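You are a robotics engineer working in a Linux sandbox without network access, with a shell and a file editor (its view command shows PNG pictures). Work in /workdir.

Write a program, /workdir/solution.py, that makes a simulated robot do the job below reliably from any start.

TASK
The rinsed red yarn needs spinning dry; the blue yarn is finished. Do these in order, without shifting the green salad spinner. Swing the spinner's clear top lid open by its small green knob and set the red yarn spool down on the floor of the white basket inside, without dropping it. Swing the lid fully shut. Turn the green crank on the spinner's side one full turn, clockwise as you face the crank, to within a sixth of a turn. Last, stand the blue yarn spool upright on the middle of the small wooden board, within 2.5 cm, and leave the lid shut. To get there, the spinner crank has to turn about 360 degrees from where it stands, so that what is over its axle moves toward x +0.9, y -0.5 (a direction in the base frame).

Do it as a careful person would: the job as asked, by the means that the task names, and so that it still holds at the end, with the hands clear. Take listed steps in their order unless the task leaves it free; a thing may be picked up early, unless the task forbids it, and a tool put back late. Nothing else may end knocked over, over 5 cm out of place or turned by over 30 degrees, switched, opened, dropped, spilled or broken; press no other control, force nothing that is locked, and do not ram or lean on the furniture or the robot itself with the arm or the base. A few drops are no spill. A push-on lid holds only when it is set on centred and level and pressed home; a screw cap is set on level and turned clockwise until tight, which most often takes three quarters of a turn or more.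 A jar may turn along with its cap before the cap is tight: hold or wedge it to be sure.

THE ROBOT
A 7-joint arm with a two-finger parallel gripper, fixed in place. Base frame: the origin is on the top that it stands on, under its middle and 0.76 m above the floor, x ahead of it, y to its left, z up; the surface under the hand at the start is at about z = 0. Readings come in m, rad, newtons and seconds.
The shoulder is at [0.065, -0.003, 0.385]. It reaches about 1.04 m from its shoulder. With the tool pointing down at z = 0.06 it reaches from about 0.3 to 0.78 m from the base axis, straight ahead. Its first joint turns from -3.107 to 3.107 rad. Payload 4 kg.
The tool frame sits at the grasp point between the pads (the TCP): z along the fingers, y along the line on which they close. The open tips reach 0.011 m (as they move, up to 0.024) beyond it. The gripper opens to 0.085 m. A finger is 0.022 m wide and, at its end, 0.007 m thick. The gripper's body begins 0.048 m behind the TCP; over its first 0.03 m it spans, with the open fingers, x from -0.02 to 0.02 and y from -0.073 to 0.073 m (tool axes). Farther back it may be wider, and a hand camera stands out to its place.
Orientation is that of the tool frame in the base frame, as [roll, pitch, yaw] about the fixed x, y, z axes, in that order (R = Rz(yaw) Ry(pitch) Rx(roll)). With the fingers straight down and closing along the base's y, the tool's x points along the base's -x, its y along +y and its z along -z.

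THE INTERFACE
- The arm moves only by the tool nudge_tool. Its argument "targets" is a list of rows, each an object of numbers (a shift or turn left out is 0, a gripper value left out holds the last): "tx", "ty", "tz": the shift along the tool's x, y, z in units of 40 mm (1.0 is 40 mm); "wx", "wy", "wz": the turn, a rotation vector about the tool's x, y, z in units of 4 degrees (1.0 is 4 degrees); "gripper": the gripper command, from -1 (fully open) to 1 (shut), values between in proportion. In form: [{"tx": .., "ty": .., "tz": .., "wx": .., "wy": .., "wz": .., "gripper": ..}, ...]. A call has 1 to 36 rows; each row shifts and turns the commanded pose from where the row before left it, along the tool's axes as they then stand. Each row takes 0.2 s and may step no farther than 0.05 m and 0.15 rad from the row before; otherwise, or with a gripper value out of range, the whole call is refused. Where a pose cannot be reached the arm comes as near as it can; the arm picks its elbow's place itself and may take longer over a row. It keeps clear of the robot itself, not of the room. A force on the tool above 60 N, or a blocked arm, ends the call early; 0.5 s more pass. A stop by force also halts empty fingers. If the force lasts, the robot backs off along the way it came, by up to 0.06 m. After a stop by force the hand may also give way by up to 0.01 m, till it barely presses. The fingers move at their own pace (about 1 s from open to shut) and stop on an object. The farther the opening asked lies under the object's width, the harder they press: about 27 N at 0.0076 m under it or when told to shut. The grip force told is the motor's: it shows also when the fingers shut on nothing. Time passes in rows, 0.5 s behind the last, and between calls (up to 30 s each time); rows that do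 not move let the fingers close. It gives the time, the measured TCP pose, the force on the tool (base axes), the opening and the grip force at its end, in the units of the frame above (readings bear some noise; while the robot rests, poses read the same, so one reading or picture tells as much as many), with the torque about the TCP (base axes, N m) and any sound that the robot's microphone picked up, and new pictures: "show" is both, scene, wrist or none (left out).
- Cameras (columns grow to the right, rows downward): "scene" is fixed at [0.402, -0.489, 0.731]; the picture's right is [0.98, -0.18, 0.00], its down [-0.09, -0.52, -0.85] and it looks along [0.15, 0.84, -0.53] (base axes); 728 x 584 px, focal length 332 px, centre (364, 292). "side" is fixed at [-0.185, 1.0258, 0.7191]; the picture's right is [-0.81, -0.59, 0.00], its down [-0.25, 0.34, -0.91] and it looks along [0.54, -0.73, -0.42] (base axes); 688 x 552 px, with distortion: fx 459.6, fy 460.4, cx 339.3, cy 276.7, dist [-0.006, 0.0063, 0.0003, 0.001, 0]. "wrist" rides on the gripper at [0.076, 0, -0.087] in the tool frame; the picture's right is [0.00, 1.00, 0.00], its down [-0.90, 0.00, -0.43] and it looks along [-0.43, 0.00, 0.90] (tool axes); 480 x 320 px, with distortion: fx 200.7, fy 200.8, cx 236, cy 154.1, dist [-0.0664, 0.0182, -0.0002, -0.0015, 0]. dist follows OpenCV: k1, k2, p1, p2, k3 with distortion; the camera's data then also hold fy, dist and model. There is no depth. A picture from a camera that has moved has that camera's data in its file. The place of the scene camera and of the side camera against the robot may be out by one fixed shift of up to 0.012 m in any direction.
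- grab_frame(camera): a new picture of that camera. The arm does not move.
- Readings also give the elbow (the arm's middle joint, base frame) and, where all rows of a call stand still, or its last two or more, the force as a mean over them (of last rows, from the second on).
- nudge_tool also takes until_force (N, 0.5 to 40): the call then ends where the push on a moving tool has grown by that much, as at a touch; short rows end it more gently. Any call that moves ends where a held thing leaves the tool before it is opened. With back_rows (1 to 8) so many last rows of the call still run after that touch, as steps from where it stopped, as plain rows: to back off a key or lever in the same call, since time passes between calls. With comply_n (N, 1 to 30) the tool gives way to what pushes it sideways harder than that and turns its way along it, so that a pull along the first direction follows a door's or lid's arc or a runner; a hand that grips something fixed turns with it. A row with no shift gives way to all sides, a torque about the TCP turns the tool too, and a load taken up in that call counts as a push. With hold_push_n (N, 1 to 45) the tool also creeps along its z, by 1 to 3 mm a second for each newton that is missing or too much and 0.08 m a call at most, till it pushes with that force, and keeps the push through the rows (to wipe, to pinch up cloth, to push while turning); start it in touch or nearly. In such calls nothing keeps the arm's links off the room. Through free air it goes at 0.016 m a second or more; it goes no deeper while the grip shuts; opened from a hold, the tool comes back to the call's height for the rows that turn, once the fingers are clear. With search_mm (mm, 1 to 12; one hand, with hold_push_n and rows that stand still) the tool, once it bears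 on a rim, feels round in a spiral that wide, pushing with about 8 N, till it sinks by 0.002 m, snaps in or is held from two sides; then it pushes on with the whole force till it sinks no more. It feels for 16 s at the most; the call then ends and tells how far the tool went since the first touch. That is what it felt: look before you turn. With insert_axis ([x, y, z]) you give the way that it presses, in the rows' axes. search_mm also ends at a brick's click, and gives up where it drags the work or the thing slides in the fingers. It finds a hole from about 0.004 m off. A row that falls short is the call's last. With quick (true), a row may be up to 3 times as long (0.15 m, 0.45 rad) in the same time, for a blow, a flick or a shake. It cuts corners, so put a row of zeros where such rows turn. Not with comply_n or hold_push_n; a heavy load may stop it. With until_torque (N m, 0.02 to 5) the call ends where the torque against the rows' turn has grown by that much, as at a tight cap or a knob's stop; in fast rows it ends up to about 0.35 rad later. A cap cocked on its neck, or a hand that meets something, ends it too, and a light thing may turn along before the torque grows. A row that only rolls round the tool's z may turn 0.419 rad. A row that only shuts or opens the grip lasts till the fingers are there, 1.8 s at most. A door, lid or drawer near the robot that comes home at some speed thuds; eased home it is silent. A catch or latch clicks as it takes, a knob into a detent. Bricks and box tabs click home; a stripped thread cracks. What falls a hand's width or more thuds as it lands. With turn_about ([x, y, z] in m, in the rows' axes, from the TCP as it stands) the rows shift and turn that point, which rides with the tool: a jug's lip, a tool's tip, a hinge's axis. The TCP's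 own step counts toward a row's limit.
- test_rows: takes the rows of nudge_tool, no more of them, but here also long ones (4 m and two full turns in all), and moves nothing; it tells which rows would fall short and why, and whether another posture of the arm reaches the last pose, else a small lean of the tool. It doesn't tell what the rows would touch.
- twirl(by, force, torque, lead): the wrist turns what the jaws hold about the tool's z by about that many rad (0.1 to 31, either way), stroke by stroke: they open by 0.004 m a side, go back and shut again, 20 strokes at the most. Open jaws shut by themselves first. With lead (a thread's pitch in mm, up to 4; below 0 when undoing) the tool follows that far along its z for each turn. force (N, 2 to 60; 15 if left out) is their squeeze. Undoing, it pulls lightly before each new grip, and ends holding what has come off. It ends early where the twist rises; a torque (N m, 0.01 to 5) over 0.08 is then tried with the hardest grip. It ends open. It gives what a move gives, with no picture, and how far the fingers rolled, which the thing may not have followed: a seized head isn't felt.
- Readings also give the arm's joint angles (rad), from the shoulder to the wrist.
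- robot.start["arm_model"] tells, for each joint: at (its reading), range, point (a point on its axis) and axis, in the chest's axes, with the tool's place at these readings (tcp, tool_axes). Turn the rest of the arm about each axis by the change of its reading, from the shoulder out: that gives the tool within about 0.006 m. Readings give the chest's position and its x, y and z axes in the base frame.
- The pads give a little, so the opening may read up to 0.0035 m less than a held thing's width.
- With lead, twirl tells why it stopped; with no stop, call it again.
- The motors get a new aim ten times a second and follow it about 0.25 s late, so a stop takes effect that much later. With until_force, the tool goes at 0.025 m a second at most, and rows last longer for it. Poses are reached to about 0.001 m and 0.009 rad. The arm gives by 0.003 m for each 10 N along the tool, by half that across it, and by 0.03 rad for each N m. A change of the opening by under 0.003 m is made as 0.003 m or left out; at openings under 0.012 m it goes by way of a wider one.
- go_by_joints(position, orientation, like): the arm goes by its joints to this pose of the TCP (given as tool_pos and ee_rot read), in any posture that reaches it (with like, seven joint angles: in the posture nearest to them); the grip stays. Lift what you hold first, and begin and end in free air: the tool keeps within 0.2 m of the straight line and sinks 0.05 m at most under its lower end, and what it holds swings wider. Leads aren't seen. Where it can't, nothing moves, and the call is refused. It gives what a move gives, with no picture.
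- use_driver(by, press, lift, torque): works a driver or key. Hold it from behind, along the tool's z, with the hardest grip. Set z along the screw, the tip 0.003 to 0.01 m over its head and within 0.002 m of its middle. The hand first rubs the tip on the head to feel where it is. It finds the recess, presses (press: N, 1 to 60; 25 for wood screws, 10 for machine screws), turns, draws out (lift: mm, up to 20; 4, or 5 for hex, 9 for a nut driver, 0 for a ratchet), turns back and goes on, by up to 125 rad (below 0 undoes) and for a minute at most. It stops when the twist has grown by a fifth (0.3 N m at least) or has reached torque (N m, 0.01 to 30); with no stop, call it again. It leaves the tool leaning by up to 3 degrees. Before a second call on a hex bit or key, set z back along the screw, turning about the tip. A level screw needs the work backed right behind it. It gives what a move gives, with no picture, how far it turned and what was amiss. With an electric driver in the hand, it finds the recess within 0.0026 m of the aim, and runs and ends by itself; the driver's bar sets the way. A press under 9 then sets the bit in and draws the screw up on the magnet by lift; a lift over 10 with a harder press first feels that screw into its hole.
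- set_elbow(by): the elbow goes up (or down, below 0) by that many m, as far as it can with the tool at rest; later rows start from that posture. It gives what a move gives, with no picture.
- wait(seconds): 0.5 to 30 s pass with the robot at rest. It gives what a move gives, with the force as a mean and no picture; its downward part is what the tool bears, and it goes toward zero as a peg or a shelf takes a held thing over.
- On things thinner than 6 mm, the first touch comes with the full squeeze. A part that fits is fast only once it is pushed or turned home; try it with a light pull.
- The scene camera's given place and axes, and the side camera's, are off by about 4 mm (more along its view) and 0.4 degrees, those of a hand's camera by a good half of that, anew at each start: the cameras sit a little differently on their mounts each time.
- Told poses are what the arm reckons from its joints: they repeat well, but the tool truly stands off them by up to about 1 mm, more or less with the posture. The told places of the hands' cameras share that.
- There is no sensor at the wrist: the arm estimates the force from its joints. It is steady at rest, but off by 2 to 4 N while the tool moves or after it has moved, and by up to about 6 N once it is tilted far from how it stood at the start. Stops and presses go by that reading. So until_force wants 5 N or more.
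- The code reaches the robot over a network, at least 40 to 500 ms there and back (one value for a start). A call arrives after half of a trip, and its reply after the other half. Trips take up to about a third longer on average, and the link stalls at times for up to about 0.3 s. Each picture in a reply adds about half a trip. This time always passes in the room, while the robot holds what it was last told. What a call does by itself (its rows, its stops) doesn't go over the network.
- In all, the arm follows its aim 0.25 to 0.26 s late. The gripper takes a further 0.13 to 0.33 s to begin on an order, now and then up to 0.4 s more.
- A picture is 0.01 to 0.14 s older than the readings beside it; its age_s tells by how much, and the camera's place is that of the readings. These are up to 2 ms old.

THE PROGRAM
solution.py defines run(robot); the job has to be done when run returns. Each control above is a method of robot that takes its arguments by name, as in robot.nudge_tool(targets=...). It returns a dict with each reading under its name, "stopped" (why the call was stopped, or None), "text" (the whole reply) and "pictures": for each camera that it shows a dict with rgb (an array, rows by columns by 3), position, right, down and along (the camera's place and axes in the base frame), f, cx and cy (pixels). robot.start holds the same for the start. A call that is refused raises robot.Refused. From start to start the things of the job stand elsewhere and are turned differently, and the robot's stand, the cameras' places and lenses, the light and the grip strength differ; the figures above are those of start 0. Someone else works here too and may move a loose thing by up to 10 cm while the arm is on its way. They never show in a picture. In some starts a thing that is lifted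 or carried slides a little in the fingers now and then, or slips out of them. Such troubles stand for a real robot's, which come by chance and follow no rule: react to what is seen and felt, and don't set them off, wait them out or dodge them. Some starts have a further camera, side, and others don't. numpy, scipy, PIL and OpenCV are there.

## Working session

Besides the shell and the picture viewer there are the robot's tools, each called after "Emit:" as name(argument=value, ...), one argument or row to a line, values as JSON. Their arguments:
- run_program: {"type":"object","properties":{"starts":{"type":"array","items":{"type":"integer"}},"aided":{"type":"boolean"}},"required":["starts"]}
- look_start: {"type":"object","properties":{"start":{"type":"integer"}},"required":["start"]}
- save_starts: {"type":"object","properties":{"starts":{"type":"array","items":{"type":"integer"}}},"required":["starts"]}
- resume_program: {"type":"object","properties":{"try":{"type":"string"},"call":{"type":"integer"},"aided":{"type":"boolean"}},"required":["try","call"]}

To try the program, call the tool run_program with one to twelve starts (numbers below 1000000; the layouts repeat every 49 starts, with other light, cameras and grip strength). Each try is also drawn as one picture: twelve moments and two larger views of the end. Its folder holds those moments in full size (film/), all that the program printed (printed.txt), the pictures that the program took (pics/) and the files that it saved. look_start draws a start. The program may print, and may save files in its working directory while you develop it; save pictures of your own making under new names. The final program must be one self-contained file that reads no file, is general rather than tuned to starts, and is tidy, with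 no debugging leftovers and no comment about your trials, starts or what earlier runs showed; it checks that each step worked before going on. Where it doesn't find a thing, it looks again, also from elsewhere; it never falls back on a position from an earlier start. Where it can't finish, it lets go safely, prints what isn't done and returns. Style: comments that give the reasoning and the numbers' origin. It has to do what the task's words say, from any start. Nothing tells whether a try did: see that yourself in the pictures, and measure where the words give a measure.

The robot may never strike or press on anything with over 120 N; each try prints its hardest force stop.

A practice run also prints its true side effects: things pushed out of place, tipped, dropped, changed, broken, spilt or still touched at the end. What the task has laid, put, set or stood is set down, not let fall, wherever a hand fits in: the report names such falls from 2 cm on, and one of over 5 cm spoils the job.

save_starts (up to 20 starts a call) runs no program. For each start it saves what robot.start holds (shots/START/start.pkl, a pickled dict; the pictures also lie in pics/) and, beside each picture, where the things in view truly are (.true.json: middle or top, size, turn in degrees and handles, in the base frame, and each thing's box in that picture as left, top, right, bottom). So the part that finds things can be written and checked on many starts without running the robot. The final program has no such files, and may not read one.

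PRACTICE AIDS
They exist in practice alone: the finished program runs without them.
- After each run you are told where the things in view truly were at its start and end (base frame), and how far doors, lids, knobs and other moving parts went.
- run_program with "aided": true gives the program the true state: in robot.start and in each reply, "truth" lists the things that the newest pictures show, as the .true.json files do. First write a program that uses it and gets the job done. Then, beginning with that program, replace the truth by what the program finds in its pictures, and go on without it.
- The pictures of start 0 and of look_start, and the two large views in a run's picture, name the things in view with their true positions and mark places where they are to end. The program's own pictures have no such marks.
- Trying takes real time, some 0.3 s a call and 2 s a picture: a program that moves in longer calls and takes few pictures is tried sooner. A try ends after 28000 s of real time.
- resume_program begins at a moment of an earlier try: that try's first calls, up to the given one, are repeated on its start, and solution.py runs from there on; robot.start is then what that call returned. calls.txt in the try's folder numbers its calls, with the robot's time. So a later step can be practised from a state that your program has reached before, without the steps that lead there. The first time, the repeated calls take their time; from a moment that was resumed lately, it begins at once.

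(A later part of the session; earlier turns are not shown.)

```bash
cd /workdir && ls && cat build.sh && wc -l src/*.py && cat src/p1_head.py src/p5_eyes.py src/p6_find.py
```

```text
__pycache__
build.sh
common.py
dev
mont.py
old
pics
runs
shots
solution.py
src
start0
tab.py
#!/bin/bash
cd /workdir; python - "$1" <<'P'
import glob,sys
parts=[open(f).read().strip('\n') for f in sorted(glob.glob('src/p*.py'))]
if sys.argv[1]=='spy': parts.append(open('dev/spy.py').read().strip('\n'))
open('solution.py','w').write('\n\n\n'.join(parts)+'\n')
P
python -m py_compile solution.py && wc -l solution.py
  183 src/p1_head.py
  279 src/p2_plan.py
  230 src/p3_ways.py
   69 src/p4_hand.py
  128 src/p5_eyes.py
  174 src/p6_find.py
  282 src/p7_job.py
 1345 total
"""Salad spinner job: open the lid, load the red spool, shut, crank once, shelve the blue spool.

The things are found by fitting their known shapes to outlines in the pictures.  The spinner
slides under a push of 2 to 4 N, which is less than the arm can feel, so every motion is planned
against a model of the arm and of the table, and each step is checked before the next begins.
Lengths are in m, angles in rad, and poses are 4 x 4 matrices (or arrays of them).
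"""
import itertools
from collections import namedtuple

import cv2
import numpy as np
from scipy.ndimage import map_coordinates
from scipy.optimize import least_squares
from scipy.sparse.csgraph import dijkstra
from scipy.spatial.transform import Rotation

X, Y, Z = np.eye(3)
DEG = np.pi / 180
RANDOM = np.random.default_rng(0)       # shared, so that a search that is repeated tries new ways

# The spinner in its own frame: origin on the table under its axis, x towards the crank, y towards
# the hinge.  All sizes of things are those of their outlines in the pictures.
WALL_RADIUS, RIM_HEIGHT, LID_TOP = 0.128, 0.243, 0.250
BASKET_RADIUS, BASKET_FLOOR = 0.098, 0.119
HINGE = np.array([0.0, 0.1355, 0.244])
KNOB_END, KNOB_RADIUS, KNOB_LENGTH = np.array([0.0, -0.0895, 0.274]), 0.013, 0.024
AXLE = np.array([0.0, 0.0, 0.094])
HANDLE_END, HANDLE_RADIUS, HANDLE_LENGTH = np.array([0.217, 0.0, 0.029]), 0.011, 0.062
SPOOL_RADIUS, SPOOL_HALF, YARN_RADIUS, FLANGE = 0.030, 0.045, 0.027, 0.006
BOARD_HALF, BOARD_TOP = (0.090, 0.055), 0.012
FULL_OPENING = 0.085


class Setback(Exception):
    """An attempt at a step has failed; the message says how."""


class NoRoom(Setback):
    """No way has been found for the arm; it has not moved."""


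def need(condition, otherwise):
    if not condition:
        raise Setback(otherwise)


# ----------------------------------------------------------------------------------- geometry

def norm(v):
    return np.sqrt(np.einsum("...i,...i", v, v))


def shift(vector):
    pose = np.zeros(np.shape(vector)[:-1] + (4, 4)) + np.eye(4)
    pose[..., :3, 3] = vector
    return pose


def slide(axis, length):
    return shift(np.multiply.outer(length, axis))


def cross_matrix(axis):
    return np.pad(np.cross(np.eye(3), axis), (0, 1))


def turn(axis, angle):
    cross, angle = cross_matrix(axis), np.asarray(angle, float)[..., None, None]
    return np.eye(4) + np.sin(angle) * cross + (1 - np.cos(angle)) * (cross @ cross)


# Fingers straight down, closing along y, camera towards -x.
DOWN = turn(Y, np.pi)


def twist(six):
    """The pose given by a shift and a rotation vector."""
    pose = shift(six[..., :3])
    pose[..., :3, :3] = Rotation.from_rotvec(six[..., 3:]).as_matrix()
    return pose


def between(first, second):
    """The shift and rotation vector that lead from one pose to another, in the first's axes."""
    step = np.linalg.inv(first) @ second
    return np.concatenate([origin(step), Rotation.from_matrix(step[..., :3, :3]).as_rotvec()], -1)


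def near(first, second, length, angle):
    miss = between(first, second)
    return norm(miss[:3]) < length and norm(miss[3:]) < angle


def line(first, second, count):
    return first @ twist(np.linspace(0, 1, count)[:, None] * between(first, second))


def tool_pose(reply):
    return twist(np.r_[reply["tool_pos"], Rotation.from_euler("xyz", reply["ee_rot"]).as_rotvec()])


def camera_pose(picture):
    pose = shift(picture["position"])
    pose[:3, :3] = np.transpose([picture[axis] for axis in ("right", "down", "along")])
    return pose


def origin(pose):
    return pose[..., :3, 3]


def place(pose, points):
    return points @ np.swapaxes(pose[..., :3, :3], -1, -2) + origin(pose)[..., None, :]


def local(pose, points):
    return (points - origin(pose)[..., None, :]) @ pose[..., :3, :3]


def swing(pivot, angle):
    """Lid and crank both turn about the spinner's -x: the lid opens, the crank goes clockwise."""
    return shift(pivot) @ turn(-X, angle) @ shift(-pivot)


def knob_pose(angle):
    """Knob and handle have their origin at their free end, and z out along their axis."""
    return swing(HINGE, angle) @ shift(KNOB_END)


def handle_pose(angle):
    return swing(AXLE, angle) @ shift(HANDLE_END) @ turn(Y, 90 * DEG)


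def ring(radius, z, count=24):
    angle = np.linspace(0, 2 * np.pi, count, endpoint=False)
    return np.stack([radius * np.cos(angle), radius * np.sin(angle), np.full(count, z)], 1)


def cylinder(radius, bottom, top):
    return np.vstack([ring(radius, bottom), ring(radius, top)])


def box(xs, ys, zs):
    return np.array(list(itertools.product(xs, ys, zs)), float)


def outside(*excess):
    """Signed distance from a box or cylinder, given how far a point exceeds each of its bounds."""
    deepest = np.maximum.reduce(excess)
    return np.where(deepest < 0, deepest, np.sqrt(sum(np.maximum(e, 0) ** 2 for e in excess)))


def past(value, low, high):
    return abs(value - (low + high) / 2) - (high - low) / 2


def from_box(p, *spans):
    return outside(*(past(p[..., i], *span) for i, span in enumerate(spans)))


def from_cylinder(p, radius, bottom, top):
    return outside(norm(p[..., :2]) - radius, past(p[..., 2], bottom, top))


def search(cost, low, high, count=1500, widest=np.inf):
    """The parameters within bounds with the least cost, and that cost.

    It tries count random samples, then ever closer ones round the best so far, starting within
    a tenth of each range or of widest.
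    """
    low, high = np.array(low, float), np.array(high, float)
    samples = RANDOM.uniform(low, high, (count, len(low)))
    kept, costs = np.empty((0, len(low))), np.empty(0)
    for spread, keep in ((0.1, 60), (0.06, 40), (0.04, 20), (0.02, 10), (0.01, 5), (0, 1)):
        batches = np.array_split(samples, 1 + len(samples) // 1000)
        costs = np.concatenate([costs] + [cost(*batch.T[..., None]) for batch in batches])
        kept = np.vstack([kept, samples])
        order = costs.argsort()[:keep]
        kept, costs = kept[order], costs[order]
        samples = RANDOM.normal(RANDOM.choice(kept, min(count // 6, 1500)),
                                spread * np.minimum(high - low, widest)).clip(low, high)
    return kept[0], costs[0]
# --------------------------------------------------------------------------------------- seeing

# Each colour's hue, and how far off it a pixel no longer counts, in degrees.  The table and the
# basket are nearly grey: their chroma stays under FAINT (of 255), that of the things is above.
HUES = {"green": (102, 45), "wood": (34, 24), "red": (358, 20), "blue": (218, 24)}
FAINT = 18.0
# What a pixel shows that shows no part: the background, the arm, or it lies off the picture.
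BACKGROUND, ARM, NOWHERE = -1, -2, -3


def sample(image, pixels, order):
    return map_coordinates(image, [pixels[..., 1], pixels[..., 0]], order=order, cval=NOWHERE)


def shape(name, pose, lid, crank):
    """The convex parts of a thing, each with its colour and its corners in the base frame."""
    if name == "board":
        corner = 0.012
        middles = box(*((corner - half, half - corner) for half in BOARD_HALF), (0, BOARD_TOP))
        parts = {"board": ("wood", pose, (middles[:, None] + ring(corner, 0, 8)).reshape(-1, 3))}
    elif name == "spinner":
        parts = {
            "bowl": ("green", pose, np.vstack([ring(0.109, 0.0145), ring(0.1264, 0.106)])),
            "wall": ("white", pose, cylinder(WALL_RADIUS, 0.106, RIM_HEIGHT)),
            "hinge": ("green", pose, box((-0.03, 0.03), (0.127, 0.141), (0.201, 0.249))),
            "gear": ("green", pose, box((0.12, 0.14), (-0.024, 0.024), (0.072, 0.112))),
            "knob": ("green", pose @ knob_pose(lid), cylinder(KNOB_RADIUS, -KNOB_LENGTH, 0)),
            "handle": ("green", pose @ handle_pose(crank),
                       cylinder(HANDLE_RADIUS, -HANDLE_LENGTH, 0))}
    else:
        flange = cylinder(SPOOL_RADIUS, SPOOL_HALF - FLANGE, SPOOL_HALF)
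        yarn = cylinder(YARN_RADIUS, FLANGE - SPOOL_HALF, SPOOL_HALF - FLANGE)
        parts = {"top": ("wood", pose, flange), "foot": ("wood", pose, -flange),
                 "yarn": (name.split()[0], pose, yarn)}
    return {part: (colour, place(at, corners)) for part, (colour, at, corners) in parts.items()}


class View:
    """A picture with its camera, and the spheres of the arm as it stood."""

    BALL = box(*[(-1, 0.001, 1)] * 3) / norm(box(*[(-1, 0.001, 1)] * 3))[:, None]
    COMPASS = ring(1, 0, 8)[:, :2].T

    def __init__(self, camera, picture, spheres):
        self.camera, self.picture = camera, picture
        self.told = self.pose = camera_pose(picture)
        self.arm = spheres[:, None, :3] + spheres[:, None, 3:] * self.BALL
        rgb = cv2.GaussianBlur(picture["rgb"].astype(np.float32), (0, 0), 0.6)
        hue, chroma = cv2.cvtColor(rgb, cv2.COLOR_RGB2HSV)[..., 0], np.ptp(rgb, axis=2)
        self.strength = {
            colour: chroma * np.clip(2 - 2 * abs((hue - own + 180) % 360 - 180) / width, 0, 1)
            for colour, (own, width) in HUES.items()}
        # The table's darkest channel stays under 60, and the basket is twice as bright or more.
        self.strength["white"] = FAINT * (rgb.min(2) / 60).clip(0, 2)

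    def project(self, points):
        picture, p = self.picture, local(self.pose, points)
        x, y = np.moveaxis(p[..., :2] / np.maximum(p[..., 2:], 0.005), -1, 0).clip(-5, 5)
        k1, k2, p1, p2, k3 = picture.get("dist", np.zeros(5))
        r2 = np.minimum(x * x + y * y, 4)           # the lens model holds only near the picture
        scale = 1 + r2 * (k1 + r2 * (k2 + r2 * k3)) + 2 * (p1 * y + p2 * x)
        fx, fy = picture["f"], picture.get("fy", picture["f"])
        return np.stack([picture["cx"] + fx * (x * scale + p2 * r2),
                         picture["cy"] + fy * (y * scale + p1 * r2)], -1)

    def shows(self, colour, pixels):
        """From 0 to 1, how surely these pixels have the colour."""
        return np.clip(sample(self.strength[colour], pixels, 0) / FAINT - 1, 0, 1)

    def contrast(self, colour, corners):
        """The share of a part's outline that has the colour inside and not outside."""
        pixels = self.project(corners)
        rim = np.take_along_axis(pixels, (pixels @ self.COMPASS).argmax(-2)[..., None], -2)
        middle = rim.mean(-2, keepdims=True)
        rim = np.concatenate([rim, (rim + np.roll(rim, 1, -2)) / 2], -2) - middle
        # Big parts are probed 0.018 from their outline, small ones by a third of their size.
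        step = min(0.3, 0.018 / norm(corners - corners.mean(-2, keepdims=True)).max()) * rim
        return (self.shows(colour, middle + rim - step)
                * (1 - self.shows(colour, middle + rim + step))).mean(-1)

    def paint(self, parts):
        """The number of the part that each pixel should show."""
        canvas = np.full(self.picture["rgb"].shape[:2], BACKGROUND, np.float32)
        bodies = [*enumerate(corners for _, corners in parts), *((ARM, ball) for ball in self.arm)]
        for number, corners in sorted(bodies, key=lambda b: -norm(b[1] - origin(self.pose)).max()):
            if local(self.pose, corners)[:, 2].min() > 0.005:
                hull = cv2.convexHull(self.project(corners).round().astype(np.int32))
                cv2.fillConvexPoly(canvas, hull, number)
        return canvas

    def edges(self, parts, count, reach):
        """For each of the first parts, the edges within reach (pixels) of its free outline.

        Gives the outline's points as weights of the corners, their normals, where along each the
        edge lies, and how many points of the outline should have been seen.
        """
        canvas, found = self.paint(parts), []
        for number, (colour, corners) in enumerate(parts[:count]):
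            pixels = self.project(corners)
            hull = cv2.convexHull(pixels.astype(np.float32), returnPoints=False)[:, 0]
            sides = pixels[np.roll(hull, -1)] - pixels[hull]
            ends = np.cumsum(norm(sides) + 1e-6)
            along = np.linspace(0, ends[-1], int(np.clip(ends[-1] / 3, 12, 80)), endpoint=False)
            k = np.searchsorted(ends, along)
            left = ((ends[k] - along) / (norm(sides[k]) + 1e-6))[:, None]
            own = np.eye(len(corners))
            weights = left * own[hull[k]] + (1 - left) * own[np.roll(hull, -1)[k]]
            normals = sides[k, ::-1] * [1, -1] / (norm(sides[k])[:, None] + 1e-6)
            outline = self.project(weights @ corners)

            def across(image, offsets, order):
                return sample(image, outline[:, None] + offsets[:, None] * normals[:, None], order)

            inner, outer = across(canvas, np.array([-2, 3]), 0).T
            alike = [n for n, (other, _) in enumerate(parts) if other == colour]
            free = (inner == number) & ~np.isin(outer, alike + [ARM, NOWHERE]) & (colour in HUES)
            offsets = np.arange(-reach - 2, reach + 2.1, 0.5)
            f = across(self.strength.get(colour, canvas), offsets, 1)
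            # The steepest fall of the colour, placed between the samples by a parabola.
            fall = f[:, 2:-6] + f[:, 3:-5] - f[:, 5:-3] - f[:, 6:-2]
            row, peak = np.arange(len(f)), fall[:, 1:-1].argmax(1) + 1
            before, top, after = (fall[row, peak + i] for i in (-1, 0, 1))
            shifted = (after - before) / np.maximum(4 * top - 2 * before - 2 * after, 1e-6)
            good = (free & (top >= np.maximum(before, after)) & (f.min(1) >= 0)
                    & (f[row, peak] > FAINT) & (f[row, peak + 8] < 0.5 * f[row, peak]))
            at = (outline * normals).sum(1) + offsets[4] + 0.5 * (peak + shifted)
            found.append((weights[good], normals[good], at[good], free.sum()))
        return found
Sighting = namedtuple("Sighting", "pose lid crank errors met due")


def confirmed(sighting):
    """Whether enough of the outlines has met an edge.

    Hinge and gear are often seen through the basket or against the bowl, and a spool's foot is a
    sliver, so these are not asked for.  Yarn is soft-edged and may glare.
    """
    met, due = sighting.met, sighting.due
    shares = {"bowl": 0.45, "knob": 0.5, "handle": 0.5, "board": 0.6, "top": 0.4, "yarn": 0.3}
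    asked = [part for part in met if part in shares]
    return (all(met[part] >= shares[part] * due[part] - 3 for part in asked)
            and sum(met[part] for part in asked) >= max(15, 0.55 * sum(due[p] for p in asked)))


def correct(views, errors):
    """Puts each view's camera off its told pose by that camera's shift and rotation vector."""
    for view in views:
        view.pose = view.told @ twist(errors[view.camera])


class Eyes:
    """Keeps the world's things where the pictures show them."""

    # How far a guess may be off: by shifts and turns in the thing's axes, and at lid and crank.
    UNKNOWN = np.array([0.03, 0.03, 0.03, 0, 0, 0.1, 0, 0.04])
    FLAT = np.array([0.005, 0.005, 0, 0, 0, 0.03, 0.02, 0.04])
    UPRIGHT = np.array([0.005, 0.005, 0, 0, 0, 0, 0, 0])
    LYING = np.array([0, 0.005, 0.005, 0.1, 0, 0, 0, 0])
    IN_HAND = np.array([0.005, 0.005, 0.005, 0.1, 0.1, 0, 0, 0])
    # How far the cameras sit off their told poses, by the robot's description.
    WRIST_OFF, FIXED_OFF = np.repeat([0.0025, 0.25 * DEG], 3), np.repeat([0.01, 0.4 * DEG], 3)
    # The spinner calibrates the fixed cameras only near itself; elsewhere they may be 3 px off.
    FIXED_AIM = np.array([0, 0, 0, 0.3, 0.3, 0]) * DEG

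    def __init__(self, world, hand):
        self.world, self.hand = world, hand
        pictures = hand.robot.start["pictures"]
        self.errors = {camera: np.zeros(6) for camera in pictures}
        self.mount = np.linalg.inv(hand.pose) @ camera_pose(pictures["wrist"])

    def views(self, pictures):
        spheres = self.world.arm.spheres(self.hand.q, self.hand.opening)
        return [View(camera, picture, spheres) for camera, picture in pictures.items()]

    def look(self, *cameras):
        return self.views(self.hand.pictures(*(cameras or self.errors)))

    def fit(self, name, views, guess, spread, calibrating=False):
        """Moves a thing and the cameras until the thing's outlines lie on the edges.

        The guess is its pose with the angles of lid and crank.  The sighting also tells for each
        part how many points of the outline have met an edge, of how many that should be in sight.
        """
        world, (pose, lid, crank) = self.world, guess
        others = [part for other, at in world.things.items() if other != name
                  for part in shape(other, at, world.lid, world.crank).values()]
        wrist, fixed = ((self.WRIST_OFF, self.FIXED_OFF) if calibrating
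                        else (np.zeros(6), self.FIXED_AIM * (name != "spinner")))
        spread = np.concatenate([spread] + [wrist if c == "wrist" else fixed for c in self.errors])
        first = np.concatenate([np.zeros(8), *self.errors.values()])
        likeliest, scales = first * (not calibrating), np.diag(spread)[:, spread > 0]

        def state(x):
            x = likeliest + scales @ x
            errors = dict(zip(self.errors, x[8:].reshape(-1, 6)))
            correct(views, errors)
            return pose @ twist(x[:6]), lid + x[6], crank + x[7], errors

        def misses(x):
            parts = shape(name, *state(x)[:3]).values()
            return [[(view.project(weights @ corners) * normals).sum(1) - at
                     for (_, corners), (weights, normals, at, _) in zip(parts, found)]
                    for view, found in zip(views, edges)]

        def residuals(x):
            # Edges are good to about half a pixel; Cauchy's loss lets go of those of other things.
            miss = np.concatenate([miss for view in misses(x) for miss in view]) / 0.5
            return np.r_[x, np.sign(miss) * np.sqrt(np.log1p(miss ** 2))]

        x = np.linalg.pinv(scales) @ (first - likeliest)
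        for reach in (8, 4, 2.5, 2.5):
            parts = shape(name, *state(x)[:3])
            edges = [view.edges([*parts.values(), *others], len(parts), reach) for view in views]
            x = least_squares(residuals, x, max_nfev=12).x
        met = np.sum([[(abs(miss) < 1.5).sum() for miss in view] for view in misses(x)], 0)
        due = np.sum([[part[3] for part in found] for found in edges], 0)
        return Sighting(*state(x), dict(zip(parts, met)), dict(zip(parts, due)))

    def search(self, name, views, middle, radius):
        """The likeliest pose of a thing at rest within the radius, from its colours alone."""
        world = self.world
        correct(views, self.errors)

        def pose(x, y, z, yaw, tipped):
            if "spinner" in world.things:
                return world.resting(name, x, y, yaw, tipped > 0)
            return shift(np.stack([x, y, z], -1)) @ turn(Z, yaw)

        def contrast(columns, *wanted):
            parts = shape(name, pose(*columns)[:, 0], world.lid, world.crank)
            return np.array([[view.contrast(*parts[part]) for view in views]
                             for part in wanted or parts])

        def together(*columns):
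            # The logarithm asks for each part, so that a flange alone does not make a spool.
            wanted = ("bowl", "wall") if name == "spinner" else ()
            return -np.log(0.2 + contrast(columns, *wanted).sum(1)).sum(0)

        def sharply(*columns):
            return -(contrast(columns, "bowl", "hinge", "knob", "handle") ** 2).sum((0, 1))

        # Until the spinner is found, the table may be at any height at which the arm can work.
        heights = (world.table,) * 2 if "spinner" in world.things else (-0.4, 0.5)
        low = np.array([*middle[:2] - radius, heights[0], -np.pi, -1])
        high = np.array([*middle[:2] + radius, heights[1], np.pi, 1 if "spool" in name else -1])
        choice, _ = search(together, low, high, int(40000 * radius), (0.3, 0.3, 0.3, 3, 0))
        if name == "spinner":
            # Bowl and wall give the place to within 0.06; the small parts then give the turn.
            slack = np.array([0.06, 0.06, 0.06, 7, 0])
            choice, _ = search(sharply, np.maximum(low, choice - slack),
                               np.minimum(high, choice + slack), 20000)
        return pose(*choice[:, None])[0]

    def angles(self, views):
        """The likeliest angles of lid and crank; one that is hidden stays as it is believed."""
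        world, steps = self.world, np.linspace(-1, 1, 181)
        lid, crank = (0.5 + steps / 2) * 95 * DEG, world.crank + steps * np.pi
        parts = shape("spinner", world.spinner, lid, crank)

        def likeliest(part, angles, believed):
            score = sum(view.contrast(*parts[part]) ** 2 for view in views)
            return angles[(score - 0.1 * abs(angles - believed)).argmax()]

        return likeliest("knob", lid, world.lid), likeliest("handle", crank, world.crank)

    def guesses(self, name, views):
        world = self.world
        if name in world.things:
            pose = world.settled(name, world.things[name])
            yield pose, world.lid, world.crank
            if name == "spinner":
                yield pose, *self.angles(views)
            yield self.search(name, views, origin(pose), 0.2), world.lid, world.crank
        yield self.search(name, views, np.zeros(3), 1.1), world.lid, world.crank

    def accept(self, name, sighting):
        if confirmed(sighting):
            self.world.things[name] = sighting.pose
            self.world.lid, self.world.crank = sighting.lid, sighting.crank
        return confirmed(sighting)

    def find(self, name, views):
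        """Brings a thing's pose up to date; tells whether the views confirm it."""
        for number, guess in enumerate(self.guesses(name, views)):
            lying = guess[0][2, 2] < 0.5
            spread = self.FLAT if "spool" not in name else self.LYING if lying else self.UPRIGHT
            sighting = self.fit(name, views, guess, spread)
            if self.accept(name, sighting):
                return True
            if number == 0 and name in self.world.things and sum(sighting.due.values()) < 15:
                break                   # its place is out of sight, so nothing says it has moved
        return False

    def calibrate(self, views):
        """Fits the spinner and, by it, how the cameras really sit; tells whether that worked."""
        world = self.world
        pose = (world.spinner if "spinner" in world.things
                else self.search("spinner", views, np.zeros(3), 1.1))
        sighting = self.fit("spinner", views, (pose, 0, world.crank), self.UNKNOWN, True)
        if confirmed(sighting):
            self.errors = sighting.errors
        return self.accept("spinner", sighting)
```

```bash
cd /workdir && cat src/p7_job.py
```

```text
# -------------------------------------------------------------------------------------- the job

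# The task allows 60 degrees; from close by the pictures give the crank's angle to within 2.
CRANK_LEEWAY = 57
# The force reading wanders by up to 4 N; three times as much is surely a touch.
TOUCH = 12


class Job:
    """The steps.  Each starts from what the pictures show, so that it can be tried again."""

    def __init__(self, robot):
        self.hand, self.world = Hand(robot), World(Arm(robot.start))
        self.eyes = Eyes(self.world, self.hand)
        self.loose = ["board", "red spool", "blue spool"]       # what to keep an eye on
        self.carried = self.taken_from = None                   # a spool's name, and its old place
        self.home = self.crank_end = None

    @property
    def plan(self):
        return Planner(self.world, self.hand.q)

    def travel(self, pose, q):
        route = self.world.route(self.hand.q, q, self.hand.opening)
        self.moved(self.hand.go(self.world.arm, route, pose))

    def moved(self, arrived):
        """Checks a motion: that a carried spool is still there, and that the arm got through."""
        if self.carried and not self.hand.holds(2 * SPOOL_RADIUS, 0.008):
            raise Setback(f"the {self.release()} has slipped out of the fingers")
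        need(arrived, f"the arm stopped short ({self.hand.reply['stopped'] or 'out of reach'})")

    def release(self):
        name = self.carried
        self.world.things[name] = self.hand.pose @ self.world.held
        self.carried = self.world.held = None
        self.hand.grip(FULL_OPENING)
        return name

    def approach(self, make_plan, landmark):
        """Goes to where a plan begins and looks from there; if things have moved, plans anew."""
        for _ in range(4):
            plan = make_plan()
            self.travel(plan.way()[0], plan.q)
            layout = self.world.layout()
            self.check(landmark)
            way = plan.way()
            if near(self.hand.pose, way[0], 0.015, 0.12) and not self.world.differs(layout):
                return way, plan.outcome
        raise Setback("things do not stay in their places")

    # Looking.

    def see(self, wanted):
        """Updates all things from new pictures; tells whether the one wanted is confirmed."""
        views, world = self.eyes.look(), self.world
        if self.carried:
            guess = self.hand.pose @ world.held, world.lid, world.crank
            sighting = self.eyes.fit(self.carried, views, guess, Eyes.IN_HAND)
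            if confirmed(sighting):
                world.held = np.linalg.inv(self.hand.pose) @ sighting.pose
            world.things[self.carried] = self.hand.pose @ world.held    # it hides what is behind
        seen = [name for name in ["spinner", *self.loose]
                if name != self.carried and self.eyes.find(name, views)]
        world.things.pop(self.carried, None)
        return wanted in seen

    def viewpoints(self, name, distance, count):
        """Takes the wrist camera to so many different views of a thing, pausing at each."""
        # The spinner's height shows only from well aside; a spool in it only from above.
        lift, slant = (LID_TOP, 50 * DEG) if name == "spinner" else (0, 25 * DEG)
        target, earlier = origin(self.world.things[name]) + lift * Z, []
        for _ in range(count):
            pose, q = self.plan.look(self.eyes.mount, target, distance, slant, earlier)
            self.travel(pose, q)
            earlier.append(pose)
            yield

    def lookouts(self):
        """Takes the wrist camera high over the middle and both sides of the table."""
        if "spinner" not in self.world.things:
            rise = max(0, 0.62 - origin(self.hand.pose)[2])
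            self.moved(self.hand.follow([above(self.hand.pose, rise)], 0.02))
        for azimuth in (0, 0.8, -0.8):
            q = np.array([azimuth, 0, 0, 0.9, 0, 1.7, 0])
            self.travel(self.world.arm.pose(q), q)
            yield

    def inspect(self, name):
        """Finds a thing from close by: where it was last, else from all over the table."""
        def close_by():
            return name in self.world.things and any(
                self.see(name) for _ in self.viewpoints(name, 0.3, 2))

        around = self.viewpoints("spinner", 0.5, 2)
        need(close_by() or any(self.see(name) and close_by()
                               for _ in itertools.chain(self.lookouts(), around)),
             f"the {name} is nowhere to be seen")

    def check(self, name):
        """Makes sure of where a thing is: from here if it shows, else from close by."""
        if not self.see(name):
            self.inspect(name)

    def survey(self):
        """Finds the things, and calibrates the cameras by the spinner, seen from four sides."""
        eyes, views = self.eyes, self.eyes.look()
        self.world.things.pop("spinner", None)
        if not eyes.calibrate(views):
            need(any(eyes.calibrate(views := views + eyes.look("wrist")) for _ in self.lookouts()),
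                 "the spinner is nowhere to be seen")
        for name in self.loose:
            eyes.find(name, views)
        for _ in self.viewpoints("spinner", 0.3, 4):
            views += eyes.look()
            need(eyes.calibrate(views), "the views of the spinner do not agree")
        self.home, self.crank_end = self.world.spinner, self.world.crank + 360 * DEG
        for name in self.loose:
            if not eyes.find(name, views):
                self.inspect(name)

    # Lid and crank.

    def swing(self, lever, make_plan):
        """One stroke: grips the lever, swings it and withdraws."""
        hand = self.hand
        hand.grip(lever.passing)
        way, goal = self.approach(make_plan, "spinner")
        try:
            self.moved(hand.follow(way[:2], 0.01, until_force=TOUCH))
            hand.grip(lever.width - 0.008)
            need(hand.holds(lever.width), f"the fingers have missed the {lever.name}")
            # The last steps are ever shorter, to ease the lid home.
            ease = line(way[-2], way[-1], 17)[[8, 12, 14, 15, 16]]
            self.moved(hand.follow([*way[2:-1], *ease], 0.015, way[1]))
            setattr(self.world, lever.moves, goal)
        finally:
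            hand.grip(lever.passing)
            hand.follow([back(hand.pose, PART_BACK)], 0.015)

    def swing_lid(self, opening_it):
        def there():
            return self.world.lid > LID_STAYS if opening_it else self.world.lid < 3 * DEG

        if not there():
            self.swing(KNOB, lambda: self.plan.lid(opening_it))
        self.check("spinner")
        need(there(), f"the lid stands at {self.world.lid / DEG:.0f} degrees")

    def turn_crank(self):
        def next_stroke():
            # The hand never moves the spinner this far, so someone else has given it a new place.
            if not near(self.home, self.world.spinner, 0.03, 0.25):
                self.home = self.world.spinner
            return self.plan.crank(self.home, self.crank_end)

        def left():
            return (self.crank_end - self.world.crank) / DEG

        for _ in range(30):
            if left() < 10:
                break
            try:
                self.swing(HANDLE, next_stroke)
            except NoRoom:
                if left() > CRANK_LEEWAY:
                    raise
                break
        self.check("spinner")
        need(abs(left()) < CRANK_LEEWAY, f"the crank has {left():.0f} degrees to go")

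    # Spools.

    def pick(self, name, stand):
        hand, world = self.hand, self.world
        hand.grip(FULL_OPENING)
        way, held = self.approach(lambda: self.plan.pick(name, stand()), name)
        if hand.follow(way, 0.01, until_force=TOUCH):
            hand.grip(0)
        if not hand.holds(2 * SPOOL_RADIUS, 0.008):
            hand.grip(FULL_OPENING)
            hand.follow([back(hand.pose, SPOOL_BACK)], 0.015)
            raise Setback(f"the fingers have missed the {name}")
        upright = world.settled(name, shift(origin(world.things.pop(name))))
        self.carried, self.taken_from, world.held = name, origin(upright) - SPOOL_HALF * Z, held
        self.moved(hand.follow([above(way[-1], 0.08)], 0.012))

    def put(self, stand, landmark):
        """Sets the carried spool down, after a look at the stand and at how the spool hangs."""
        hand = self.hand
        (top, pose), _ = self.approach(lambda: self.plan.put(self.carried, stand), landmark)
        if not hand.follow([top, above(pose, 0.025)], 0.01, until_force=TOUCH):
            self.moved(hand.follow([top], 0.01))
            raise Setback("something is in the way of the spool")
        # The lightest stop may come from the reading's noise, so an early one is tested once more.
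        for force in (7, 10):
            hand.follow([above(pose, -0.012)], 0.002, until_force=force)
            self.moved(True)
            if origin(hand.pose)[2] < origin(pose)[2] + 0.004:
                break
        self.release()
        self.moved(hand.follow([back(hand.pose, SPOOL_BACK)], 0.015))

    def put_back(self):
        if self.carried:
            self.put(lambda: Stand(self.taken_from, 0.02, 0.08), "spinner")

    def off_stand(self, name, stand):
        """How far a spool's middle is from where it belongs, sideways and in height."""
        miss = origin(self.world.things[name]) - stand.point - SPOOL_HALF * Z
        return norm(miss[:2]), abs(miss[2])

    def load_red(self):
        def basket():
            need(self.world.lid > LID_STAYS, "the lid has not stayed open")
            return Stand(origin(self.world.spinner) + BASKET_FLOOR * Z, 0.025, 0.15)

        def inside():
            aside, height = self.off_stand("red spool", basket())
            return aside < BASKET_RADIUS and height < 0.03

        if self.world.lid < LID_STAYS:
            self.put_back()
            self.swing_lid(True)
        if not self.carried:
            self.inspect("red spool")
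            if not inside():
                self.pick("red spool", basket)
        if self.carried:
            self.put(basket, "spinner")
            self.check("red spool")
        need(inside(), "the red spool is not in the basket")
        self.loose.remove("red spool")

    def stand_blue(self):
        def board():
            return Stand(origin(self.world.things["board"]) + BOARD_TOP * Z, 0, 0.08)

        def standing():
            # The task allows 0.025, which leaves 0.01 for the pictures' error.
            self.inspect("blue spool")
            aside, height = self.off_stand("blue spool", board())
            return aside < 0.015 and height < 0.007

        if not self.carried:
            if standing():
                return
            self.pick("blue spool", board)
        self.put(board, "board")
        need(standing(), "the blue spool does not stand on the middle of the board")

    def let_go(self):
        """Stands a carried spool back where it was taken; failing that, lowers it where it is."""
        try:
            self.put_back()
        except Setback:
            if self.carried:
                self.hand.follow([above(self.hand.pose, -0.6)], 0.005, until_force=TOUCH)
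                self.release()
                self.hand.follow([back(self.hand.pose, SPOOL_BACK)], 0.015)


def run(robot):
    job = Job(robot)
    steps = [("find the things", job.survey),
             ("open the lid", lambda: job.swing_lid(True)),
             ("set the red spool into the basket", job.load_red),
             ("shut the lid", lambda: job.swing_lid(False)),
             ("turn the crank", job.turn_crank),
             ("stand the blue spool on the board", job.stand_blue)]
    for number, (what, step) in enumerate(steps):
        for _ in range(5):
            try:
                step()
                break
            except (Setback, robot.Refused) as why:
                print(f"Trying to {what}: {why}.")
        else:
            job.let_go()
            print("Not done: " + "; ".join(what for what, _ in steps[number:]) + ".")
            return
    print("All done.")
```

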